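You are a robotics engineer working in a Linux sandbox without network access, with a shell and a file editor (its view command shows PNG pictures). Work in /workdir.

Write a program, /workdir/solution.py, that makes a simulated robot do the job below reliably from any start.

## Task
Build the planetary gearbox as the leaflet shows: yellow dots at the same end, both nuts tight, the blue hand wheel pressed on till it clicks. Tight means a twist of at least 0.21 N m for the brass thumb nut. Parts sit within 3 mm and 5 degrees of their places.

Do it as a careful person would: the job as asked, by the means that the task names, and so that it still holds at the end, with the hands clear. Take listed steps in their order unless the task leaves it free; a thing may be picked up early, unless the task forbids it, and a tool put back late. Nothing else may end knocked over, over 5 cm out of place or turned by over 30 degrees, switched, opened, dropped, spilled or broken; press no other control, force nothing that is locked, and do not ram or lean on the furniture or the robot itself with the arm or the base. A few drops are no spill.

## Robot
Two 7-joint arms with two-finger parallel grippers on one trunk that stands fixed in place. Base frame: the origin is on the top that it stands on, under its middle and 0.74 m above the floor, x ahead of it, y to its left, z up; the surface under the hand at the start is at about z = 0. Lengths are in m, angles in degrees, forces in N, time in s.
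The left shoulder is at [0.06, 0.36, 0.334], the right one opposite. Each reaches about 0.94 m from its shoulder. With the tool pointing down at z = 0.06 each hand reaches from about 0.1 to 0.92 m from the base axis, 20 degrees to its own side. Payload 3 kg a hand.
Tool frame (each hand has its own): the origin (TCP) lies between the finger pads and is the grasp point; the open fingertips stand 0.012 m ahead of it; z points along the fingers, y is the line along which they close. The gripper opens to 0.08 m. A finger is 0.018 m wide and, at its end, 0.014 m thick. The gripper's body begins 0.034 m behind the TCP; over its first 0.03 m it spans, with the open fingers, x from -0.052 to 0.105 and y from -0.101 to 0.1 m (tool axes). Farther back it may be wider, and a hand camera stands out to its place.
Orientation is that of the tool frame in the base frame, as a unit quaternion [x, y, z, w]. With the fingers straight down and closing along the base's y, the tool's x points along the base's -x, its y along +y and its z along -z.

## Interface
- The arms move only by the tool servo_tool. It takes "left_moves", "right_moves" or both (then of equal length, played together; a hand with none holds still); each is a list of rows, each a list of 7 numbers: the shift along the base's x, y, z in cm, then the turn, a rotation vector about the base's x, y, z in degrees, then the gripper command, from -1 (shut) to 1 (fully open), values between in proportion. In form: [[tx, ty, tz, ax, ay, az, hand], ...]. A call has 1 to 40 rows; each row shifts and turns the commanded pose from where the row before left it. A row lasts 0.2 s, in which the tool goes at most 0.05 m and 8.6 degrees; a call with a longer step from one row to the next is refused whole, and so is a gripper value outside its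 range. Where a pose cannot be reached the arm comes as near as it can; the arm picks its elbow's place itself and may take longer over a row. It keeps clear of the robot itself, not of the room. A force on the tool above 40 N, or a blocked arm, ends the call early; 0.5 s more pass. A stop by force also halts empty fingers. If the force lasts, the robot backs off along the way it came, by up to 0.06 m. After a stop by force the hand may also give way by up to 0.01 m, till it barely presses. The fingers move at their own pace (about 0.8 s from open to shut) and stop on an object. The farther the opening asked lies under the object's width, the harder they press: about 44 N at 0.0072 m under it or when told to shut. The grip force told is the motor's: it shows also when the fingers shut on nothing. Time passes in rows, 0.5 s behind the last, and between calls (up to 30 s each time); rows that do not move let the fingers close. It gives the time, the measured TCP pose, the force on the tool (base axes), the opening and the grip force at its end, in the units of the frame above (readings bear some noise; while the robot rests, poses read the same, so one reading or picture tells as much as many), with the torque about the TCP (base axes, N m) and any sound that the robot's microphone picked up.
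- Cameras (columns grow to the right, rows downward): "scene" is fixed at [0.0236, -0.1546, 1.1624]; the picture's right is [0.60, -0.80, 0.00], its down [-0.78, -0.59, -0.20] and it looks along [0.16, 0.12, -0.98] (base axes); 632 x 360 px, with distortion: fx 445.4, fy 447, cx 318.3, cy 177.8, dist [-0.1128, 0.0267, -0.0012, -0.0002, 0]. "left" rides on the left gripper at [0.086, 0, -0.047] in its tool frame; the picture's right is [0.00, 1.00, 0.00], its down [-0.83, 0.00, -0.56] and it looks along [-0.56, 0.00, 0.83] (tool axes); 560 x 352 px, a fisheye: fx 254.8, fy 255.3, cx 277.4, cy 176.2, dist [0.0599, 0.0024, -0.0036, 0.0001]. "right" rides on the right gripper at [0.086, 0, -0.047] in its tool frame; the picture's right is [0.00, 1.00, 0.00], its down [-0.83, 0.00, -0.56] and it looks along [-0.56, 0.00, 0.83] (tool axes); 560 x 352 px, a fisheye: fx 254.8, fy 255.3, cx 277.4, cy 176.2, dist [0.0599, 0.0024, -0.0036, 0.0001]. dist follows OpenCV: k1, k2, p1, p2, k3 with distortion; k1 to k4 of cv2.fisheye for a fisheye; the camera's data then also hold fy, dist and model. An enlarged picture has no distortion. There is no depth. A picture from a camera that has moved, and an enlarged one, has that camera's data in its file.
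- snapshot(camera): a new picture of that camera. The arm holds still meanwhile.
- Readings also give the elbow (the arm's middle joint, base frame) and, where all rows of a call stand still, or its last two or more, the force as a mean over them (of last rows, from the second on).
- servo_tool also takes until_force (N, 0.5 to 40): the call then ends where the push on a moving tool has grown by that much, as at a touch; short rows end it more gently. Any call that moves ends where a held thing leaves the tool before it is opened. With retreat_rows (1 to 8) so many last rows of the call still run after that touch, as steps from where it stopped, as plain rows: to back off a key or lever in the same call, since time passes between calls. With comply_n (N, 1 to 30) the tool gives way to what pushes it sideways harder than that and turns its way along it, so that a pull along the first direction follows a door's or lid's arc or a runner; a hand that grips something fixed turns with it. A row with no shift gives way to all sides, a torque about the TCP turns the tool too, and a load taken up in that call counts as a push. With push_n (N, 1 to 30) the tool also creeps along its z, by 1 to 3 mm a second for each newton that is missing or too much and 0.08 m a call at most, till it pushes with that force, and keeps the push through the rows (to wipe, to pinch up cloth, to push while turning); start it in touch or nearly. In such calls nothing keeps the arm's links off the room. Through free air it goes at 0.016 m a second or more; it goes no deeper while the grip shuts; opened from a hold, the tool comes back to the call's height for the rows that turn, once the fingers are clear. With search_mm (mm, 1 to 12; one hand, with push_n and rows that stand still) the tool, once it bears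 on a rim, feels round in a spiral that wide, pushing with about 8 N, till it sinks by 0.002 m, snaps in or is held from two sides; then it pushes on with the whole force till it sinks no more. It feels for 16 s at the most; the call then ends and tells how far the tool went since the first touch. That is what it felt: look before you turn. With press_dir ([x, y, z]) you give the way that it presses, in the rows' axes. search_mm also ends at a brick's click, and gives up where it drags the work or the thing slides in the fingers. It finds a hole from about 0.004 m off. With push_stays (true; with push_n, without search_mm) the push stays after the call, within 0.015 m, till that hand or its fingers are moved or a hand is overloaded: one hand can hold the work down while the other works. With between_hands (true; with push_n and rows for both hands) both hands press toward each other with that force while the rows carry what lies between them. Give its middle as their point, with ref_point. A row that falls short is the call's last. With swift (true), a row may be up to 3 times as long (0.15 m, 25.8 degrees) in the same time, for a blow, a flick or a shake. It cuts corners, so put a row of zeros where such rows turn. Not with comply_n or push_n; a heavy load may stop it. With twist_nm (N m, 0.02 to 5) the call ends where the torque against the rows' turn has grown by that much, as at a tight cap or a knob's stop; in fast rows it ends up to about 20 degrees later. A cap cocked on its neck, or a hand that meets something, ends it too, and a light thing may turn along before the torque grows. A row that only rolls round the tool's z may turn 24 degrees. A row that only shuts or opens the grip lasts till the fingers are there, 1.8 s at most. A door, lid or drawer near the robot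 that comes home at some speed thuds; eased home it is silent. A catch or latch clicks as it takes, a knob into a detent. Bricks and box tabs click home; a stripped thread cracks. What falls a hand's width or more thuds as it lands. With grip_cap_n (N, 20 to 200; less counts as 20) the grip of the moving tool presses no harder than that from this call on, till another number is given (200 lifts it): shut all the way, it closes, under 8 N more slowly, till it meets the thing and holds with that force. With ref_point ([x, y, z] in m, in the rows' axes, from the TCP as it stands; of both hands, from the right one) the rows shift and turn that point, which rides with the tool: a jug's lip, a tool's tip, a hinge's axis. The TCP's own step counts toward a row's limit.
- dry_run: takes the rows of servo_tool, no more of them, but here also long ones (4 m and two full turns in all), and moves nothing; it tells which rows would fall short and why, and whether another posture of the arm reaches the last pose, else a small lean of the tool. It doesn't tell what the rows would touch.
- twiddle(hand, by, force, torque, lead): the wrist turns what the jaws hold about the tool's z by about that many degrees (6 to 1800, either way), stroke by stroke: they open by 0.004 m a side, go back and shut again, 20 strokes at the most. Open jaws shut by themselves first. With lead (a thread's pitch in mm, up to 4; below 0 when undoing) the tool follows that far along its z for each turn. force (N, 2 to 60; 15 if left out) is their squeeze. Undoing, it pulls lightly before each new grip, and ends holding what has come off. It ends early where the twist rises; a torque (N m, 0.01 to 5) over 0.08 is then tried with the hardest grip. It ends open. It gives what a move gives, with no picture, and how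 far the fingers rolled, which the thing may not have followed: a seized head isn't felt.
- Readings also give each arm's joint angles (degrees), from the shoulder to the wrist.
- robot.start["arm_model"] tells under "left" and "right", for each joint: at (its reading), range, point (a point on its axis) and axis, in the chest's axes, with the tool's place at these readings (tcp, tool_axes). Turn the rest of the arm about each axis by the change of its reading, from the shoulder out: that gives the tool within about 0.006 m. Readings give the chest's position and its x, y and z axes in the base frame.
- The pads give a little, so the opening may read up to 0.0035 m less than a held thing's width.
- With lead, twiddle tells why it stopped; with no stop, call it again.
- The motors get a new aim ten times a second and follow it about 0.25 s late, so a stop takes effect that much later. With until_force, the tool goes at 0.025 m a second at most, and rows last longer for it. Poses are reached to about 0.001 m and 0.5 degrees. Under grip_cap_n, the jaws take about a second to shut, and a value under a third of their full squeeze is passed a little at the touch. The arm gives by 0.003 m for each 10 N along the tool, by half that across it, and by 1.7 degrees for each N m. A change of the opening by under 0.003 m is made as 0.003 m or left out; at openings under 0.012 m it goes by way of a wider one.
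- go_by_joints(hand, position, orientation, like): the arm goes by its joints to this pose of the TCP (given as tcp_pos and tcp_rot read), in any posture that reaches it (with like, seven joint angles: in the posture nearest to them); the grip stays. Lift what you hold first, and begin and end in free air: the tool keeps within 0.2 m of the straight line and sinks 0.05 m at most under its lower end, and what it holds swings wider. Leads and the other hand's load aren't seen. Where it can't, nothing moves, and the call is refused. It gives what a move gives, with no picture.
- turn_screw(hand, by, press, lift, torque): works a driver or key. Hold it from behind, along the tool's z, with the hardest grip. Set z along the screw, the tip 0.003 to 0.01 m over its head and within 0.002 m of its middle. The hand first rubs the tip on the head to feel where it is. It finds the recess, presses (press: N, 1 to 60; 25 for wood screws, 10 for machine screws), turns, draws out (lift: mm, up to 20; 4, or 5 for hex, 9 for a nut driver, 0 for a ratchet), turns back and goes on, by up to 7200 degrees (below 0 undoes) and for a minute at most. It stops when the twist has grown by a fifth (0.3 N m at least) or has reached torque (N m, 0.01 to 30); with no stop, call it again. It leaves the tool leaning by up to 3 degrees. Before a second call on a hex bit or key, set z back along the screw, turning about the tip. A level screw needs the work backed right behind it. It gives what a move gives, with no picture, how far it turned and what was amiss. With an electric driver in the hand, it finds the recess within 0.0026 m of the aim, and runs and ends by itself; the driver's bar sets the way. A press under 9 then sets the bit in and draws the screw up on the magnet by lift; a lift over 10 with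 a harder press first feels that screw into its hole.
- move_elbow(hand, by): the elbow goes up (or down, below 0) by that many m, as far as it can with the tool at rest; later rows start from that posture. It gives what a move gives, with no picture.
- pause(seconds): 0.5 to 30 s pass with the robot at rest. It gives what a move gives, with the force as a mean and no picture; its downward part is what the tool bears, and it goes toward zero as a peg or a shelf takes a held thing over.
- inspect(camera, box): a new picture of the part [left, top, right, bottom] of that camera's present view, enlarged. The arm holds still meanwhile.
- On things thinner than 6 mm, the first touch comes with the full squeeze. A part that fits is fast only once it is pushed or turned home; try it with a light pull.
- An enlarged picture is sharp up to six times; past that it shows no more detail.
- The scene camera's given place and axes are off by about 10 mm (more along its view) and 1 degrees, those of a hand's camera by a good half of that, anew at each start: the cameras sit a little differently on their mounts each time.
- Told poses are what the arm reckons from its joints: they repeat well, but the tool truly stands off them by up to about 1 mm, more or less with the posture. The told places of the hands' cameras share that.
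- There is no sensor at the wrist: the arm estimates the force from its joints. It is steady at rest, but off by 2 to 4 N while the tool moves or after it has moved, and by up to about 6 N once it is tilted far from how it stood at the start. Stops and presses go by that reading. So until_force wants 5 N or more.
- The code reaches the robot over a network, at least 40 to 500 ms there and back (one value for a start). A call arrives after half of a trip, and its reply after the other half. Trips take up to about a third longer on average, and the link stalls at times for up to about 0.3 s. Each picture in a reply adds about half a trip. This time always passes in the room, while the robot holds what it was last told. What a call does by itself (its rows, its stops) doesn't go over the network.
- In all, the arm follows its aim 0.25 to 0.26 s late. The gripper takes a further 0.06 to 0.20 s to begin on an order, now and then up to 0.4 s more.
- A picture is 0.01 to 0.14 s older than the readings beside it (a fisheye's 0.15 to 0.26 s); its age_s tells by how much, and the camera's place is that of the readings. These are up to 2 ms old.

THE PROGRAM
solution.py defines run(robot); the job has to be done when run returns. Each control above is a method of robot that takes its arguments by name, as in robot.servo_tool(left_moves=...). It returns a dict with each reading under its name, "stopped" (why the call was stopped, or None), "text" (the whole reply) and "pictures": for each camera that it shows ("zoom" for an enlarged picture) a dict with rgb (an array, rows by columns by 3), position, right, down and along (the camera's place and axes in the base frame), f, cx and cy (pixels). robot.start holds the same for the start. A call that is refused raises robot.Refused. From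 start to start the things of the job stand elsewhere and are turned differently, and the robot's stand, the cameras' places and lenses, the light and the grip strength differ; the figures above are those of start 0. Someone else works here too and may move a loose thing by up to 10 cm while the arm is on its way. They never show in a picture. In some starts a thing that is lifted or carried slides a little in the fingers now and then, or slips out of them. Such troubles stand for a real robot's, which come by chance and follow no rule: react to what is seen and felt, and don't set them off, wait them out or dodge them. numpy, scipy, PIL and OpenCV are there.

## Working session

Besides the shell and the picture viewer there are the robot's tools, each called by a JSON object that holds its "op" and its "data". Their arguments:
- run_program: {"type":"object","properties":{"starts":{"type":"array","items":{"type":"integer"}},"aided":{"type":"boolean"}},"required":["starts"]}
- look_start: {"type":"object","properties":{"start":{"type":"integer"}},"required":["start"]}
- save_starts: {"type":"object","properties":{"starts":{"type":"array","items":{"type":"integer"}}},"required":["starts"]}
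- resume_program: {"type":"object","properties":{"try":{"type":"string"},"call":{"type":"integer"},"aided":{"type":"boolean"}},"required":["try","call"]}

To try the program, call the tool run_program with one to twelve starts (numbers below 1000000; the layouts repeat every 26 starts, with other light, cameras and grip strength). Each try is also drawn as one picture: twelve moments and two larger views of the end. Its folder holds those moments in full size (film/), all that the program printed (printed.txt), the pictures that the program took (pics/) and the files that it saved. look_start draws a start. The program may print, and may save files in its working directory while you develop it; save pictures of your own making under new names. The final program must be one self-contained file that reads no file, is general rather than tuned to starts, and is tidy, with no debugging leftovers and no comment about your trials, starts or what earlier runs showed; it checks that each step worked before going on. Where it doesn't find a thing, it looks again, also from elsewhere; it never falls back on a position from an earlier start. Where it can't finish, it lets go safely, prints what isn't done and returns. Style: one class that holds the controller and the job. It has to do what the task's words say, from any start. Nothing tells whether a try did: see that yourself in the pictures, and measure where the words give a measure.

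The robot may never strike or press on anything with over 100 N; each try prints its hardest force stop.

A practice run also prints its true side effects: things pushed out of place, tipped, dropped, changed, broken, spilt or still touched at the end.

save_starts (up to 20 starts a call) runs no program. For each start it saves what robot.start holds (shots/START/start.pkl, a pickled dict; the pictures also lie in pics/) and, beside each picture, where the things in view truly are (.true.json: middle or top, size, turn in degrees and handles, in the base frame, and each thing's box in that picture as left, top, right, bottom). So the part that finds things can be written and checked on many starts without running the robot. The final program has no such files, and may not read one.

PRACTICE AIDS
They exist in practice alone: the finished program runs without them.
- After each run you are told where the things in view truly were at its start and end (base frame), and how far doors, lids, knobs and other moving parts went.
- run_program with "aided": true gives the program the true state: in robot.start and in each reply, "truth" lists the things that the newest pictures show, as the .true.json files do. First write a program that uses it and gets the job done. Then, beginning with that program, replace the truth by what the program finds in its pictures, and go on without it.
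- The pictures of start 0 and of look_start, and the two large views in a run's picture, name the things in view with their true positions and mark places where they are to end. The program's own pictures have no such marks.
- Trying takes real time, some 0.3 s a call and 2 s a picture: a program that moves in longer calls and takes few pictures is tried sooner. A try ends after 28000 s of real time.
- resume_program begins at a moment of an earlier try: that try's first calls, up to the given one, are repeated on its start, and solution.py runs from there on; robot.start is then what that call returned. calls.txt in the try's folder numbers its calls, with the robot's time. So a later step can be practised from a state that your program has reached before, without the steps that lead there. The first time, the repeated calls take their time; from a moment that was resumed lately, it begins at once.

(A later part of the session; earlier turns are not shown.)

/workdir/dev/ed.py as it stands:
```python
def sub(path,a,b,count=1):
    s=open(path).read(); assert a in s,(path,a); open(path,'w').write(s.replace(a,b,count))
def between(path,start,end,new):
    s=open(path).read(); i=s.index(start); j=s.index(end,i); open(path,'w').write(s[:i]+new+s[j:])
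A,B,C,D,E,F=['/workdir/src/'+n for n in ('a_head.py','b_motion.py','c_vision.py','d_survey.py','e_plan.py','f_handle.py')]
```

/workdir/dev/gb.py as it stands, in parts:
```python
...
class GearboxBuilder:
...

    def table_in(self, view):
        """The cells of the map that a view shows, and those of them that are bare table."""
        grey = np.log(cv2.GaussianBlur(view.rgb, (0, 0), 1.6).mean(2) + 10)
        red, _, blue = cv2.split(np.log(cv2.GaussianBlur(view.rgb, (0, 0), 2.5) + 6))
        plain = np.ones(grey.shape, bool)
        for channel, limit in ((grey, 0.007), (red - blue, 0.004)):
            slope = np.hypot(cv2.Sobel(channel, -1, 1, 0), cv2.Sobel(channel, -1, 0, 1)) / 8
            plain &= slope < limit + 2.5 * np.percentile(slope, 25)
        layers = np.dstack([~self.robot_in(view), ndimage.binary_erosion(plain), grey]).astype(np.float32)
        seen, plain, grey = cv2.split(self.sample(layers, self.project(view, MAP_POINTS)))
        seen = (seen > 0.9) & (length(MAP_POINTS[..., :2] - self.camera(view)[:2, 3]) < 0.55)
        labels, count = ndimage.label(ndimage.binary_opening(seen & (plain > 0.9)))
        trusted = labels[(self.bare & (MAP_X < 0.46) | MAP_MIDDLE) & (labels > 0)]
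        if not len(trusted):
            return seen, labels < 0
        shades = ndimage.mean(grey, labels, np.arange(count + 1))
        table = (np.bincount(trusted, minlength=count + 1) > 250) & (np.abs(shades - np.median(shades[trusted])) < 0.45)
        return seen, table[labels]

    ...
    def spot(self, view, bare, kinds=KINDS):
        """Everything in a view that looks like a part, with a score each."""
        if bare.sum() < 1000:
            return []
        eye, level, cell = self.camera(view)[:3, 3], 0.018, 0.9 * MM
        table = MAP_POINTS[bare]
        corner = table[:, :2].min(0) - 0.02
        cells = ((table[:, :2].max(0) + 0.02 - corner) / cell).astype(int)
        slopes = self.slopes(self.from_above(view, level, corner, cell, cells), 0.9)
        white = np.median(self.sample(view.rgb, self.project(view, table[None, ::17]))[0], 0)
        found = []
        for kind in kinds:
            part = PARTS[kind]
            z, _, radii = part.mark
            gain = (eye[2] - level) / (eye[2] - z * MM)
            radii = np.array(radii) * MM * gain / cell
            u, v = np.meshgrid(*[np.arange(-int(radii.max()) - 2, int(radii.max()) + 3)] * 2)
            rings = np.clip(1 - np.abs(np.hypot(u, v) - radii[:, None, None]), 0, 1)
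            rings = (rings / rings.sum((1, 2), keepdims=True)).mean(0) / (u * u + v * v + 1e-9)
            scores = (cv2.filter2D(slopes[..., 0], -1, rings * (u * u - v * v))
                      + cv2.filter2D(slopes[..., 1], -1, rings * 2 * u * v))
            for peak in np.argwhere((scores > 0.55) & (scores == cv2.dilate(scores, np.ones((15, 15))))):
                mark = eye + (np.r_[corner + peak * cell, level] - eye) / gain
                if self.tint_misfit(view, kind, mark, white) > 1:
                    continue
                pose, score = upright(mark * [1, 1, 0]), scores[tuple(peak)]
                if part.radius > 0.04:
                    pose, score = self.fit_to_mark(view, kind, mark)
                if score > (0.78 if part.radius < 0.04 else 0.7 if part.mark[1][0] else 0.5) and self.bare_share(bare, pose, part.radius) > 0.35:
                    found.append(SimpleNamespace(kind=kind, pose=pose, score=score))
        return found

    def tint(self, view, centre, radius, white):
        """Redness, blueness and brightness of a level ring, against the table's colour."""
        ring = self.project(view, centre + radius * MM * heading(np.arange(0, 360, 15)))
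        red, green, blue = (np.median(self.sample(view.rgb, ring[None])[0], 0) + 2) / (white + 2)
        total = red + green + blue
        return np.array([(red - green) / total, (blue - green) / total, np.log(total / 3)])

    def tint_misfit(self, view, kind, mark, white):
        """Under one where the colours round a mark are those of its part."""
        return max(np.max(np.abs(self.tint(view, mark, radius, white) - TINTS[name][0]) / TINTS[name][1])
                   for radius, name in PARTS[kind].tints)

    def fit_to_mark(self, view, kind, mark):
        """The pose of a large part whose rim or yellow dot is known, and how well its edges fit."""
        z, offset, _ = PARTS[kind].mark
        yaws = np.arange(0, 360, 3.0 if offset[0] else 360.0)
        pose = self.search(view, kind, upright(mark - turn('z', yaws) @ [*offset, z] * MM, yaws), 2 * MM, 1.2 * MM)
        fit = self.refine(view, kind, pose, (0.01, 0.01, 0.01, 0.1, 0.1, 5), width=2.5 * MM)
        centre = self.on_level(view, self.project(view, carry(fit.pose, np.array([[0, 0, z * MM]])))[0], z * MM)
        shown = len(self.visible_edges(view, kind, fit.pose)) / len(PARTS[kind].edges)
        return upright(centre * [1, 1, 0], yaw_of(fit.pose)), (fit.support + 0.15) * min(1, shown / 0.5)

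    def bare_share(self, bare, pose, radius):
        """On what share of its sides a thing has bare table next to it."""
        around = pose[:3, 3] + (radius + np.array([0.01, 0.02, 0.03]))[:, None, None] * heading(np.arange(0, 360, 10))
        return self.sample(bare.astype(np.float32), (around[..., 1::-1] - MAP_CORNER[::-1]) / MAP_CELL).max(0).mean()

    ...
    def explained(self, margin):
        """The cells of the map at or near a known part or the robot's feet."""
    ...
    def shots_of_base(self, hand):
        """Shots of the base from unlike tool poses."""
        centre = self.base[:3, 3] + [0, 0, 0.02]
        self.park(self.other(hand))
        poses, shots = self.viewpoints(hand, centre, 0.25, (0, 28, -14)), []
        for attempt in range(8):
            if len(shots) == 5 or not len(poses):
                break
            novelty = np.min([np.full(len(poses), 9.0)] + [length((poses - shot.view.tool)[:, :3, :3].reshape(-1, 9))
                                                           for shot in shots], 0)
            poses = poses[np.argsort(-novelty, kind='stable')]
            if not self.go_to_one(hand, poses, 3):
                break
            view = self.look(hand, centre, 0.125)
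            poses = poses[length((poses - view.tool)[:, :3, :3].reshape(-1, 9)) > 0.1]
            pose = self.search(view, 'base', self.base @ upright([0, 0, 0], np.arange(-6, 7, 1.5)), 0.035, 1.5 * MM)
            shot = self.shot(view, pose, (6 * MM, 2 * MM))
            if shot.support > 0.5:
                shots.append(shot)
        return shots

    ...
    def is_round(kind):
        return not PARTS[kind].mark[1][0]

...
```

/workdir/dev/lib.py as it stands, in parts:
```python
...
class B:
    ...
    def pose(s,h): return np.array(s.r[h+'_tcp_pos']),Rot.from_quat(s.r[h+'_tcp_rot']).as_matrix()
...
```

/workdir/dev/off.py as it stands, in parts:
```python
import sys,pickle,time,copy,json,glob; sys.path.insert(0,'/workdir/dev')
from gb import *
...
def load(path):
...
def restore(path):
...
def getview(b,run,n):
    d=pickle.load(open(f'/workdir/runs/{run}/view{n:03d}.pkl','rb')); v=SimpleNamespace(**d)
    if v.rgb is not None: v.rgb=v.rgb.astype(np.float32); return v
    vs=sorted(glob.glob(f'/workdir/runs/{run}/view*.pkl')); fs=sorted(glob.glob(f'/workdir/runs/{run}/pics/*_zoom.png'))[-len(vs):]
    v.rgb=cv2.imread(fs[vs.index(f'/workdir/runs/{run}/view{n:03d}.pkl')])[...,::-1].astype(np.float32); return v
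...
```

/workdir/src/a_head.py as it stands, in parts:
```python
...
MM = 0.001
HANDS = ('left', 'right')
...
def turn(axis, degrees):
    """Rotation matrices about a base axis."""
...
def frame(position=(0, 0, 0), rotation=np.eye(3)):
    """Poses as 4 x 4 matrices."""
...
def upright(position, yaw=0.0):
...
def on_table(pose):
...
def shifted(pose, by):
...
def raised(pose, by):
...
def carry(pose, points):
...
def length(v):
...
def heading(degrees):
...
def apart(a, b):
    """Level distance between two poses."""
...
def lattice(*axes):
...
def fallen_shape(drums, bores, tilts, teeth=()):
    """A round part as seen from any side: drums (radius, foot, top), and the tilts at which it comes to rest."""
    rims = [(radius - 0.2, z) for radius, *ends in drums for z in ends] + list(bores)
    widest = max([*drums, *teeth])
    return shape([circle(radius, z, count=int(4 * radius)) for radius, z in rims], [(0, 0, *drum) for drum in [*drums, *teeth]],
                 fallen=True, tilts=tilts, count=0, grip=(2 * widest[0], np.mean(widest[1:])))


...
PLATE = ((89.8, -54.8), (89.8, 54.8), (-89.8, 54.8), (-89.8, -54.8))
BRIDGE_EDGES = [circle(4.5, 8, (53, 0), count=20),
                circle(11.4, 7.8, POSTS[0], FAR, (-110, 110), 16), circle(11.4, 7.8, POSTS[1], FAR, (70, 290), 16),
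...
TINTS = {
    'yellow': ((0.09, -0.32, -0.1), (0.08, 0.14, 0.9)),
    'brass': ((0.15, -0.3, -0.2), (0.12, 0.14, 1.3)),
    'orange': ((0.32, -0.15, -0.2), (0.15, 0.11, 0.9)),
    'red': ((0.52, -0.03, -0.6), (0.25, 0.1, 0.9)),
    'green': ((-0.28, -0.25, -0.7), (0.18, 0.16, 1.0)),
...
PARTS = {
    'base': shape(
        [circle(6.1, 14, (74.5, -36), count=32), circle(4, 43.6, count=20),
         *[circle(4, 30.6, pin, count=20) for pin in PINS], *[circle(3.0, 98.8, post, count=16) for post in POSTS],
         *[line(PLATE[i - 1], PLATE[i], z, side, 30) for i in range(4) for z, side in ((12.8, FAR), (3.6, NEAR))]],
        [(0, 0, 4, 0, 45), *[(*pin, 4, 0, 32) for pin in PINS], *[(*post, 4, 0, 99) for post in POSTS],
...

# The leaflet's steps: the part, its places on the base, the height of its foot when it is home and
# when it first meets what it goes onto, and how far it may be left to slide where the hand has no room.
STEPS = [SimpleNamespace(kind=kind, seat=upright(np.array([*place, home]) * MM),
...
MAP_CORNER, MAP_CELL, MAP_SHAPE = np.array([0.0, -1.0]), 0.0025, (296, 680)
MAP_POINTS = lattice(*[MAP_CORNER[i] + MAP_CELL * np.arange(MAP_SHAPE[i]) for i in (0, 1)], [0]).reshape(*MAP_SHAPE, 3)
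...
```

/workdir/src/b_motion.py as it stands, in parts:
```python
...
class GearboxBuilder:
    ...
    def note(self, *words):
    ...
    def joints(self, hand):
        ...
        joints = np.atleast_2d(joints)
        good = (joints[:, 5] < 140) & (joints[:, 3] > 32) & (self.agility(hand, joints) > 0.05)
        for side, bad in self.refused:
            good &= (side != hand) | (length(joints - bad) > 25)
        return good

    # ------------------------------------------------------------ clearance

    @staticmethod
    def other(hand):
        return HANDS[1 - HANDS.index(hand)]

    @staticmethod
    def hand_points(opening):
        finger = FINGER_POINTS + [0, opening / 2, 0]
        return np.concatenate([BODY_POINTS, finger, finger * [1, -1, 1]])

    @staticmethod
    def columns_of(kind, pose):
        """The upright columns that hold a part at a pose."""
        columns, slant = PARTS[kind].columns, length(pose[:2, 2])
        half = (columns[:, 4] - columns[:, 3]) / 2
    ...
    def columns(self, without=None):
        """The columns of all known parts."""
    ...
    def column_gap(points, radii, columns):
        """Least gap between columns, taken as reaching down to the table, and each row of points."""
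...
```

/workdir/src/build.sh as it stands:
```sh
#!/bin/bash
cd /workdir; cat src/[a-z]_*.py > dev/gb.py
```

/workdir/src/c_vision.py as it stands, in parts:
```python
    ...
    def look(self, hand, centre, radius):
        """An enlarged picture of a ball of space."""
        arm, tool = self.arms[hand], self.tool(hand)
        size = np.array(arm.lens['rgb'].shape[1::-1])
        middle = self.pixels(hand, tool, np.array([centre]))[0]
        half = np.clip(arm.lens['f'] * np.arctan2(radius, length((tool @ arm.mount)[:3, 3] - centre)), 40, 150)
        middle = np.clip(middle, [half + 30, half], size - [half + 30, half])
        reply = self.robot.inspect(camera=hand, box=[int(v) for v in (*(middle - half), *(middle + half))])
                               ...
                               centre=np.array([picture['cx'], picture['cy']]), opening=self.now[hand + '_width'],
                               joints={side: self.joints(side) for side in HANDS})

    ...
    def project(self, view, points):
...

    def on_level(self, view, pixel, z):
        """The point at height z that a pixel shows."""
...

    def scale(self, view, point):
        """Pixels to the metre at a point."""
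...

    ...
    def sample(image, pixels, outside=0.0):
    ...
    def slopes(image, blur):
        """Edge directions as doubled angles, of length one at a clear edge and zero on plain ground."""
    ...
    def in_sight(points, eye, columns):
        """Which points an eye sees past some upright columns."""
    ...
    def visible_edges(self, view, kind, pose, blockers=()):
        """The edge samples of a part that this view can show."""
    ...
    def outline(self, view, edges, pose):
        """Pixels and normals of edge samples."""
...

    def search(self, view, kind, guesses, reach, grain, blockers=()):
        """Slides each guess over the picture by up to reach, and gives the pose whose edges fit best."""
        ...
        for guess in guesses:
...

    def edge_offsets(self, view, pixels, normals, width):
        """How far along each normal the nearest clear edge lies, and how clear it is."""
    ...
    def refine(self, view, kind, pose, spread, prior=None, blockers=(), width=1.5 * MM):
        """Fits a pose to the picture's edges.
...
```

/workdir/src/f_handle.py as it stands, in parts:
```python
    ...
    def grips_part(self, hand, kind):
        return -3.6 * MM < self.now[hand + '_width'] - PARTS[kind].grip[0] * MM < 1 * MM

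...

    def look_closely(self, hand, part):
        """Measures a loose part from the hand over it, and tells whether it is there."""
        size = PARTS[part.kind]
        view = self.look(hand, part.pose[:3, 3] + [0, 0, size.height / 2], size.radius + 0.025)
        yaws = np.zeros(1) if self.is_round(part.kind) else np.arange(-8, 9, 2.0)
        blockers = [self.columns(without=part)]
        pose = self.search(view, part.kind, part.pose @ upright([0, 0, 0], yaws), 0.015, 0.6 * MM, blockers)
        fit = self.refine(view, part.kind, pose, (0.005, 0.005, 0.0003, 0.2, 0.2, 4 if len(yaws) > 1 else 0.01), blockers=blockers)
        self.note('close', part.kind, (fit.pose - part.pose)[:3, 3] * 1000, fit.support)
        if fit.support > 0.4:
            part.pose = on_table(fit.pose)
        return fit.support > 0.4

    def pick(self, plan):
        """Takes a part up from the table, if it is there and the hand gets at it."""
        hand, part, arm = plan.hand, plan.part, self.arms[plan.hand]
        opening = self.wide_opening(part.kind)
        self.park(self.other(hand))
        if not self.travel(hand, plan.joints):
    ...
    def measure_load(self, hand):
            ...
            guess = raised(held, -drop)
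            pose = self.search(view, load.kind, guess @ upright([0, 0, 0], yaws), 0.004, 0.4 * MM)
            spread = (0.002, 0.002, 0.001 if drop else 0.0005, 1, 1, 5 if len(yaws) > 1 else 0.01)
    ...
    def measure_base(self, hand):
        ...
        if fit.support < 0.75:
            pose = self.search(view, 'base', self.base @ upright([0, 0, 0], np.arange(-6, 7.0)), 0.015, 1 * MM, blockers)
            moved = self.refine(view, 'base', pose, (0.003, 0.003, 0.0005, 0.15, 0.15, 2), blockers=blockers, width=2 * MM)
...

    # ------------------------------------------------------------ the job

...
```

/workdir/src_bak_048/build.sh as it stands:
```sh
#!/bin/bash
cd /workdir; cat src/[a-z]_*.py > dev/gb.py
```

```bash
cd /workdir && cat > /tmp/e3.py <<'EOF'
import sys; sys.path.insert(0,'/workdir/dev')
from ed import *
between(C,"    def on_level(","    def scale(",'''    def on_level(self, view, pixels, z):
        """The points at height z that pixels show."""
        camera = self.camera(view)
        rays = (pixels - view.centre) / view.f @ camera[:3, :2].T + camera[:3, 2]
        return camera[:3, 3] + rays * (z - camera[2, 3]) / np.minimum(rays[..., 2:], -0.05)

''')
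between(C,"    def search(","    def edge_offsets(",'''    def slopes_of(self, view, blur):
        """The edge directions of a view, kept for later searches."""
        blur = max(round(4 * blur) / 4, 1.0)
        if blur not in view.slopes:
            view.slopes[blur] = self.slopes(view.rgb, blur)
        return view.slopes[blur]

    def search(self, views, kind, guesses, reach, grain, blockers=()):
        """Slides each guess on its level by up to reach; gives the pose whose edges fit the views best, and its score."""
        best, count = SimpleNamespace(kind=kind, pose=guesses[0], score=-1.0), int(reach / grain)
        scales = [self.scale(view, carry(guesses[0], PARTS[kind].edges[:, :3]).mean(0)) for view in views]
        steps = grain * scales[0] * lattice(*[np.arange(-count, count + 1)] * 2)
        for guess in guesses:
            shown = [self.visible_edges(view, kind, guess, blockers) for view in views]
            if max(map(len, shown)) < 12:
                continue
            middle = carry(guess, np.concatenate(shown)[:, :3]).mean(0, keepdims=True)
            places, scores = self.on_level(views[0], self.project(views[0], middle) + steps, middle[0, 2]), 0
            for view, scale, edges in [each for each in zip(views, scales, shown) if len(each[2])]:
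                pixels, normals = self.outline(view, edges, guess)
                doubled = np.c_[normals[:, 0] ** 2 - normals[:, 1] ** 2, 2 * normals.prod(1)]
                shifts = self.project(view, places) - self.project(view, middle)
                scores += (self.sample(self.slopes_of(view, grain * scale), shifts[:, None] + pixels) * doubled).sum((1, 2))
            scores /= sum(len(edges) + 20 for edges in shown)
            if scores.max() > best.score:
                best.pose, best.score = shifted(guess, places[scores.argmax()] - middle[0]), scores.max()
        return best

''')
sub(C,"joints={side: self.joints(side) for side in HANDS})","joints={side: self.joints(side) for side in HANDS}, slopes={})")
sub(D,"pose = self.search(view, kind, upright(mark - turn('z', yaws) @ [*offset, z] * MM, yaws), 2 * MM, 1.2 * MM)","pose = self.search([view], kind, upright(mark - turn('z', yaws) @ [*offset, z] * MM, yaws), 2.5 * MM, 1.2 * MM).pose")
sub(D,"pose = self.search(view, 'base', self.base @ upright([0, 0, 0], np.arange(-6, 7, 1.5)), 0.035, 1.5 * MM)","pose = self.search([view], 'base', self.base @ upright([0, 0, 0], np.arange(-6, 7, 1.5)), 0.035, 1.5 * MM).pose")
sub(F,"pose = self.search(view, load.kind, guess @ upright([0, 0, 0], yaws), 0.004, 0.4 * MM)","pose = self.search([view], load.kind, guess @ upright([0, 0, 0], yaws), 0.004, 0.4 * MM).pose")
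sub(F,"pose = self.search(view, 'base', self.base @ upright([0, 0, 0], np.arange(-6, 7.0)), 0.015, 1 * MM, blockers)","pose = self.search([view], 'base', self.base @ upright([0, 0, 0], np.arange(-6, 7.0)), 0.015, 1 * MM, blockers).pose")
between(F,"    def look_closely(","    def pick(",'''    def look_closely(self, hand, part):
        """Measures a loose part from the hand over it, and tells whether it is there."""
        size = PARTS[part.kind]
        view = self.look(hand, middle_of(part), size.radius + 0.025)
        yaws = np.zeros(1) if self.is_round(part.kind) else np.arange(-8, 9, 2.0)
        blockers = [self.columns(without=part)]
        fit = self.search([view], part.kind, part.pose @ upright([0, 0, 0], yaws), 0.015, 0.6 * MM, blockers)
        there = fit.score > 0.3
        if not size.fallen:
            spread = (0.005, 0.005, 0.0003, 0.2, 0.2, 4 if len(yaws) > 1 else 0.01)
            fit = self.refine(view, part.kind, fit.pose, spread, blockers=blockers)
            there, fit.pose = fit.support > 0.4, on_table(fit.pose)
        self.note('close', part.kind, (fit.pose - part.pose)[:3, 3] * 1000, getattr(fit, 'support', None) or getattr(fit, 'score', 0))
        if there:
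            part.pose = fit.pose
        return there

''')
sub(A,"\n# The leaflet's steps",'''

def middle_of(part):
    return carry(part.pose, np.array([[0, 0, PARTS[part.kind].height / 2]]))[0]


# The leaflet's steps''')
sub(E,"        return not PARTS[kind].mark[1][0]","        return PARTS[kind].fallen or not PARTS[kind].mark[1][0]")
sub(F,'''        return -3.6 * MM < self.now[hand + '_width'] - PARTS[kind].grip[0] * MM < 1 * MM''',
'''        width = self.now[hand + '_width'] / MM
        return width > 6 if PARTS[kind].fallen else -3.6 < width - PARTS[kind].grip[0] < 1''')
sub(A,"grip=(2 * widest[0], np.mean(widest[1:])))","grip=(max(2 * widest[0], drums[-1][2]), np.mean(widest[1:])))")
open('/workdir/src/g_rescue.py','w').write('''
    # ------------------------------------------------------------ fallen parts

    def rests(self, kind, place):
        """The poses in which a part may rest with its middle over a place."""
        poses = []
        for tilt in (0, *PARTS[kind].tilts):
            lying = frame(rotation=turn('y', tilt)) @ frame([0, 0, -PARTS[kind].height / 2])
            lying = raised(lying, -self.columns_of(kind, lying)[:, 3].min())
            poses += list(upright(place, np.arange(0, 360, 12 if tilt % 180 else 360)) @ lying)
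        return np.array(poses)

    def odd_places(self, view, kind):
        """Places on the table and on the base's plate where a view shows something new in the colour of a part."""
        seen, bare = self.table_in(view)
        table = MAP_POINTS[::6, ::6][(seen & ~bare & (self.bare | self.explained(0.018)))[::6, ::6]]
        plate = carry(self.base, lattice(np.arange(-80, 81, 16), np.arange(-48, 49, 16), [PLATE_TOP]) * MM)
        places = np.r_[table, plate[self.sample(seen.astype(np.float32), self.map_cells(plate[None]))[0] > 0.9]]
        middles = places + [0, 0, 0.015]
        free = self.in_sight(middles, self.camera(view)[:3, 3], self.columns()) & (self.column_gap(places[:, None], 0, self.columns()) > 0)
        white, colour = self.table_colour(view, bare), PARTS[kind].tints[0][1]
        return [place for place, middle in zip(places[free], middles[free])
                if min(self.tint_misfit(view, middle + 5 * MM * heading(way), [(3, colour)], white) for way in (0, 90, 180, 270)) < 1.2]

    def spot_fallen(self, view, kind):
        """The places of a view that look most like a part, however it lies."""
        known, shape = self.columns(), 'fallen ' + kind
        fits = [self.search([view], shape, self.rests(shape, place), 0.01, 1.2 * MM, [known[known[:, 4] > 0.015]])
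                for place in self.odd_places(view, kind)]
        fits = [fit for fit in fits if fit.score > 0.3 and self.column_gap(middle_of(fit)[None, None], 0, known)[0] > 0.006]
        return sorted(fits, key=lambda fit: -fit.score)
''')
sub(A,"BRIDGE_EDGES = ","PLATE_TOP = 14\nBRIDGE_EDGES = ")
sub(D,"        white = np.median(self.sample(view.rgb, self.project(view, table[None, ::17]))[0], 0)\n        found = []","        white, found = self.table_colour(view, bare), []")
sub(D,"self.tint_misfit(view, kind, mark, white) > 1","self.tint_misfit(view, mark, part.tints, white) > 1")
sub(D,"    def tint(self,",'''    def table_colour(self, view, bare):
        return np.median(self.sample(view.rgb, self.project(view, MAP_POINTS[bare][None, ::17]))[0], 0)

    def tint(self,''')
sub(D,'''    def tint_misfit(self, view, kind, mark, white):
        """Under one where the colours round a mark are those of its part."""
        return max(np.max(np.abs(self.tint(view, mark, radius, white) - TINTS[name][0]) / TINTS[name][1])
                   for radius, name in PARTS[kind].tints)''','''    def tint_misfit(self, view, centre, tints, white):
        """Under one where the rings round a point have the colours named."""
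        return max(np.max(np.abs(self.tint(view, centre, radius, white) - TINTS[name][0]) / TINTS[name][1])
                   for radius, name in tints)''')
sub(D,"self.sample(bare.astype(np.float32), (around[..., 1::-1] - MAP_CORNER[::-1]) / MAP_CELL)","self.sample(bare.astype(np.float32), self.map_cells(around))")
sub(D,"    def table_in(",'''    @staticmethod
    def map_cells(points):
        """Columns and rows of the map at some points."""
        return (points[..., 1::-1] - MAP_CORNER[::-1]) / MAP_CELL

    def table_in(''')
sub('/workdir/dev/off.py',"v=SimpleNamespace(**d)","v=SimpleNamespace(**d); v.slopes={}")
EOF
python3 /tmp/e3.py && mv src/f_handle.py /tmp/f_handle.py && python3 - <<'EOF'
s=open('/tmp/f_handle.py').read(); i=s.index("    # ------------------------------------------------------------ the job")
open('/workdir/src/f_handle.py','w').write(s[:i].rstrip()+'\n'); open('/workdir/src/h_job.py','w').write('\n'+s[i:])
s=open('/workdir/dev/ed.py').read()+"\nG,H='/workdir/src/g_rescue.py','/workdir/src/h_job.py'\n"; open('/workdir/dev/ed.py','w').write(s)
EOF
bash src/build.sh && cat > dev/fall.py <<'EOF'
import sys,re; sys.path.insert(0,'/workdir/dev')
from off import *
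tilt=lambda f: np.degrees(np.arccos(np.clip(f.pose[2,2],-1,1)))
for s in map(int,sys.argv[1:]):
    run=f'052_start{s}'; states=sorted(glob.glob(f'runs/{run}/tip?.pkl'))
    for i,d in enumerate(pickle.load(open(f'runs/{run}/tips.pkl','rb'))):
        b=restore(states[i]); t=d['truth']; V=[getview(b,run,n) for n in d['views']]; K='fallen '+d['kind']; out=f"{s}.{i} {d['kind'][:3]} {t and t['tilt']}"
        for v in (V[0],V[-1]):
            t0=time.time(); n=len(b.odd_places(v,d['kind'])); F=b.spot_fallen(v,d['kind']); U_=[]
            for f in F:
                if all(length(middle_of(f)-middle_of(g))>.02 for g in U_): U_.append(f)
            up=b.spot(v,b.table_in(v)[1],[d['kind']]); up=[u for u in up if all(apart(u.pose,p.pose)>.012 for p in b.loose)]
            out+=f" || n{n} {time.time()-t0:.0f}s up{len(up)} "+' '.join(f"{f.score:.2f}/{tilt(f):.0f}/e{length(middle_of(f)-d['where'])*1000:.0f}" for f in U_[:3])
        if U_:
            c=middle_of(U_[0])*[1,1,0]; R=b.rests(K,c); T=np.degrees(np.arccos(R[:,2,2].clip(-1,1))).round()
            out+=' || close '+' '.join(f"{x:.0f}:{b.search(V[1:3],K,R[T==x],.008,.7*MM).score:.2f}" for x in np.unique(T))
        print(out,flush=True)
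EOF
(OMP_NUM_THREADS=1 python3 dev/fall.py 74 75 > /tmp/o1.txt 2>&1 & OMP_NUM_THREADS=1 python3 dev/fall.py 76 79 > /tmp/o2.txt 2>&1; wait); cat /tmp/o1.txt /tmp/o2.txt
```

```text
74.0 spa 90 || n74 15s up0 0.54/90/e1 0.41/0/e113 0.39/0/e224 || n71 17s up0 0.70/90/e1 0.44/0/e115 0.33/0/e21 || close 0:0.42 90:0.67
74.1 thu None || n8 3s up0 0.53/90/e79 0.31/90/e119 || n7 3s up0 0.66/90/e78 || close 0:0.23 90:0.38 180:0.24
74.2 han None || n10 5s up1 0.64/0/e53 || n9 4s up1 0.77/0/e52 || close 0:0.61 90:0.34 180:0.55
74.3 pla 132 || n10 6s up0 0.59/132/e2 0.37/132/e77 || n12 6s up0 0.59/132/e2 0.31/90/e71 || close 0:0.28 90:0.24 132:0.55 180:0.26
74.4 thu None || n10 3s up1 0.68/0/e28 0.43/0/e169 || n11 4s up1 0.62/0/e29 0.42/90/e177 || close 0:0.57 90:0.25 180:0.64
74.5 spa 90 || n157 34s up0 0.59/90/e1 0.32/90/e208 0.32/0/e348 || n132 24s up0 0.40/90/e1 0.34/0/e281 0.32/90/e198 || close 0:0.20 90:0.60
75.0 spa 90 || n117 21s up0 0.57/90/e0 0.30/0/e148 || n141 28s up0 0.56/90/e0 0.34/0/e148 0.32/90/e213 || close 0:0.24 90:0.59
75.1 thu None || n6 2s up1 0.69/0/e94 || n4 2s up1 0.75/0/e94 || close 0:-1.00 90:-1.00 180:-1.00
75.2 han None || n9 3s up1 0.79/0/e58 || n9 3s up1 0.79/0/e57 || close 0:0.64 90:0.42 180:0.64
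75.3 pla 90 || n10 5s up0 0.58/180/e195 0.40/132/e4 || n15 6s up0 0.67/180/e199 0.40/90/e2 0.30/90/e294 || close 0:-1.00 90:-1.00 132:-1.00 180:-1.00
75.4 thu None || n7 2s up0 0.56/0/e48 0.33/90/e110 || n5 2s up0 0.50/0/e47 0.33/0/e112 || close 0:0.35 90:0.43 180:0.24
75.5 pla 0 || n9 7s up1 0.69/0/e1 0.48/132/e226 0.30/90/e158 || n12 7s up1 0.69/0/e1 0.66/180/e225 || close 0:0.64 90:0.29 132:0.41 180:0.40
75.6 spa 90 || n112 23s up0 0.60/90/e1 0.50/90/e190 0.39/90/e279 || n134 21s up0 0.62/90/e1 0.49/0/e184 0.36/90/e313 || close 0:0.42 90:0.60
76.0 spa 90 || n68 15s up0 0.48/90/e1 0.43/0/e214 0.37/0/e110 || n94 20s up0 0.61/90/e1 0.55/90/e216 0.35/90/e175 || close 0:0.43 90:0.63
76.1 pla 90 || n11 6s up0 0.49/0/e9 || n10 6s up0 0.43/90/e0 || close 0:0.27 90:0.51 132:0.30 180:0.28
76.2 sun 126 || n4 3s up0 0.44/124/e0 || n3 2s up0 0.50/124/e2 || close 0:0.32 90:0.30 124:0.49 180:0.31
76.3 thu None || n8 4s up1 0.72/180/e28 0.41/90/e48 0.36/180/e154 || n10 5s up1 0.73/0/e24 0.38/90/e184 0.35/180/e152 || close 0:0.68 90:0.39 180:0.68
76.4 han None || n8 3s up1 0.82/180/e30 || n9 4s up1 0.83/180/e29 || close 0:0.70 90:0.39 180:0.74
76.5 pla None || n6 3s up0 0.42/132/e109 0.34/90/e150 0.30/90/e237 || n8 4s up1 0.59/0/e139 || close 0:-1.00 90:-1.00 132:-1.00 180:-1.00
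76.6 thu None || n8 3s up1 0.77/0/e38 || n7 4s up1 0.76/0/e39 || close 0:0.67 90:0.23 180:0.60
76.7 pla None || n22 13s up1 0.48/90/e361 0.47/0/e153 0.41/132/e235 || n13 8s up1 0.64/0/e155 0.60/132/e190 0.36/90/e212 || close 0:-1.00 90:-1.00 132:-1.00 180:-1.00
76.8 spa 90 || n122 25s up1 0.64/90/e1 0.51/0/e124 0.50/0/e226 || n147 29s up0 0.68/0/e129 0.55/90/e1 0.50/0/e229 || close 0:-1.00 90:-1.00
79.0 spa 90 || n107 19s up0 0.51/90/e1 0.39/90/e159 0.33/90/e232 || n150 23s up0 0.56/0/e4 0.40/90/e267 0.35/90/e177 || close 0:0.24 90:0.65
79.1 pla 180 || n11 4s up0 0.65/180/e2 0.34/132/e150 0.34/90/e135 || n13 6s up0 0.73/180/e1 0.39/90/e123 || close 0:0.27 90:0.21 132:0.46 180:0.61
79.2 sun None || n7 7s up1 0.50/0/e129 || n6 4s up1 0.58/0/e131 0.35/90/e143 || close 0:-1.00 90:-1.00 124:-1.00 180:-1.00
79.3 thu None || n10 4s up1 0.71/0/e36 || n10 4s up1 0.79/0/e37 || close 0:0.76 90:0.26 180:0.51
79.4 han None || n9 4s up1 0.80/0/e37 || n9 3s up1 0.80/0/e38 || close 0:0.69 90:0.28 180:0.56
79.5 pla 180 || n10 5s up0 0.70/180/e1 || n8 5s up0 0.66/180/e1 0.39/132/e208 0.36/132/e96 || close 0:0.22 90:0.23 132:0.35 180:0.67
79.6 thu None || n5 2s up1 0.69/0/e76 0.34/90/e114 || n5 2s up1 0.68/0/e77 || close 0:0.30 90:0.26 180:0.36
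79.7 spa 90 || n227 53s up0 0.54/90/e299 0.52/90/e251 0.49/90/e143 || n132 25s up0 0.52/90/e1 0.50/0/e87 0.46/90/e138 || close 0:0.11 90:0.58
```

```bash
cd /workdir; ls; ls src dev; wc -l src/*.py
```

```text
dev
pics
runs
shots
solution.py
src
src_bak_038
src_bak_048
start0
dev:
__pycache__
ba0.py
ba1.py
ba2.py
ba3.py
caltest.py
camL0.npy
camR0.npy
dbg.py
driver.py
e_handle_old.py
ed.py
exp_put.py
fall.py
gb.py
geo.py
geo2.py
job.py
kin.py
lib.py
m.png
m2.png
m3.png
map_s17_4.png
map_s17_6.png
meas.py
mon.sh
mon.txt
montage.py
off.py
p1.txt
p2.txt
p3.txt
plantest.py
pr.py
stats.py
sum.sh
t1.py
t2.py
t3.py
t4.py
top.py
why.py

src:
a_head.py
b_motion.py
build.sh
c_vision.py
d_survey.py
e_plan.py
f_handle.py
g_rescue.py
h_job.py
   326 src/a_head.py
   403 src/b_motion.py
   175 src/c_vision.py
   326 src/d_survey.py
   143 src/e_plan.py
   402 src/f_handle.py
    31 src/g_rescue.py
    96 src/h_job.py
  1902 total
```

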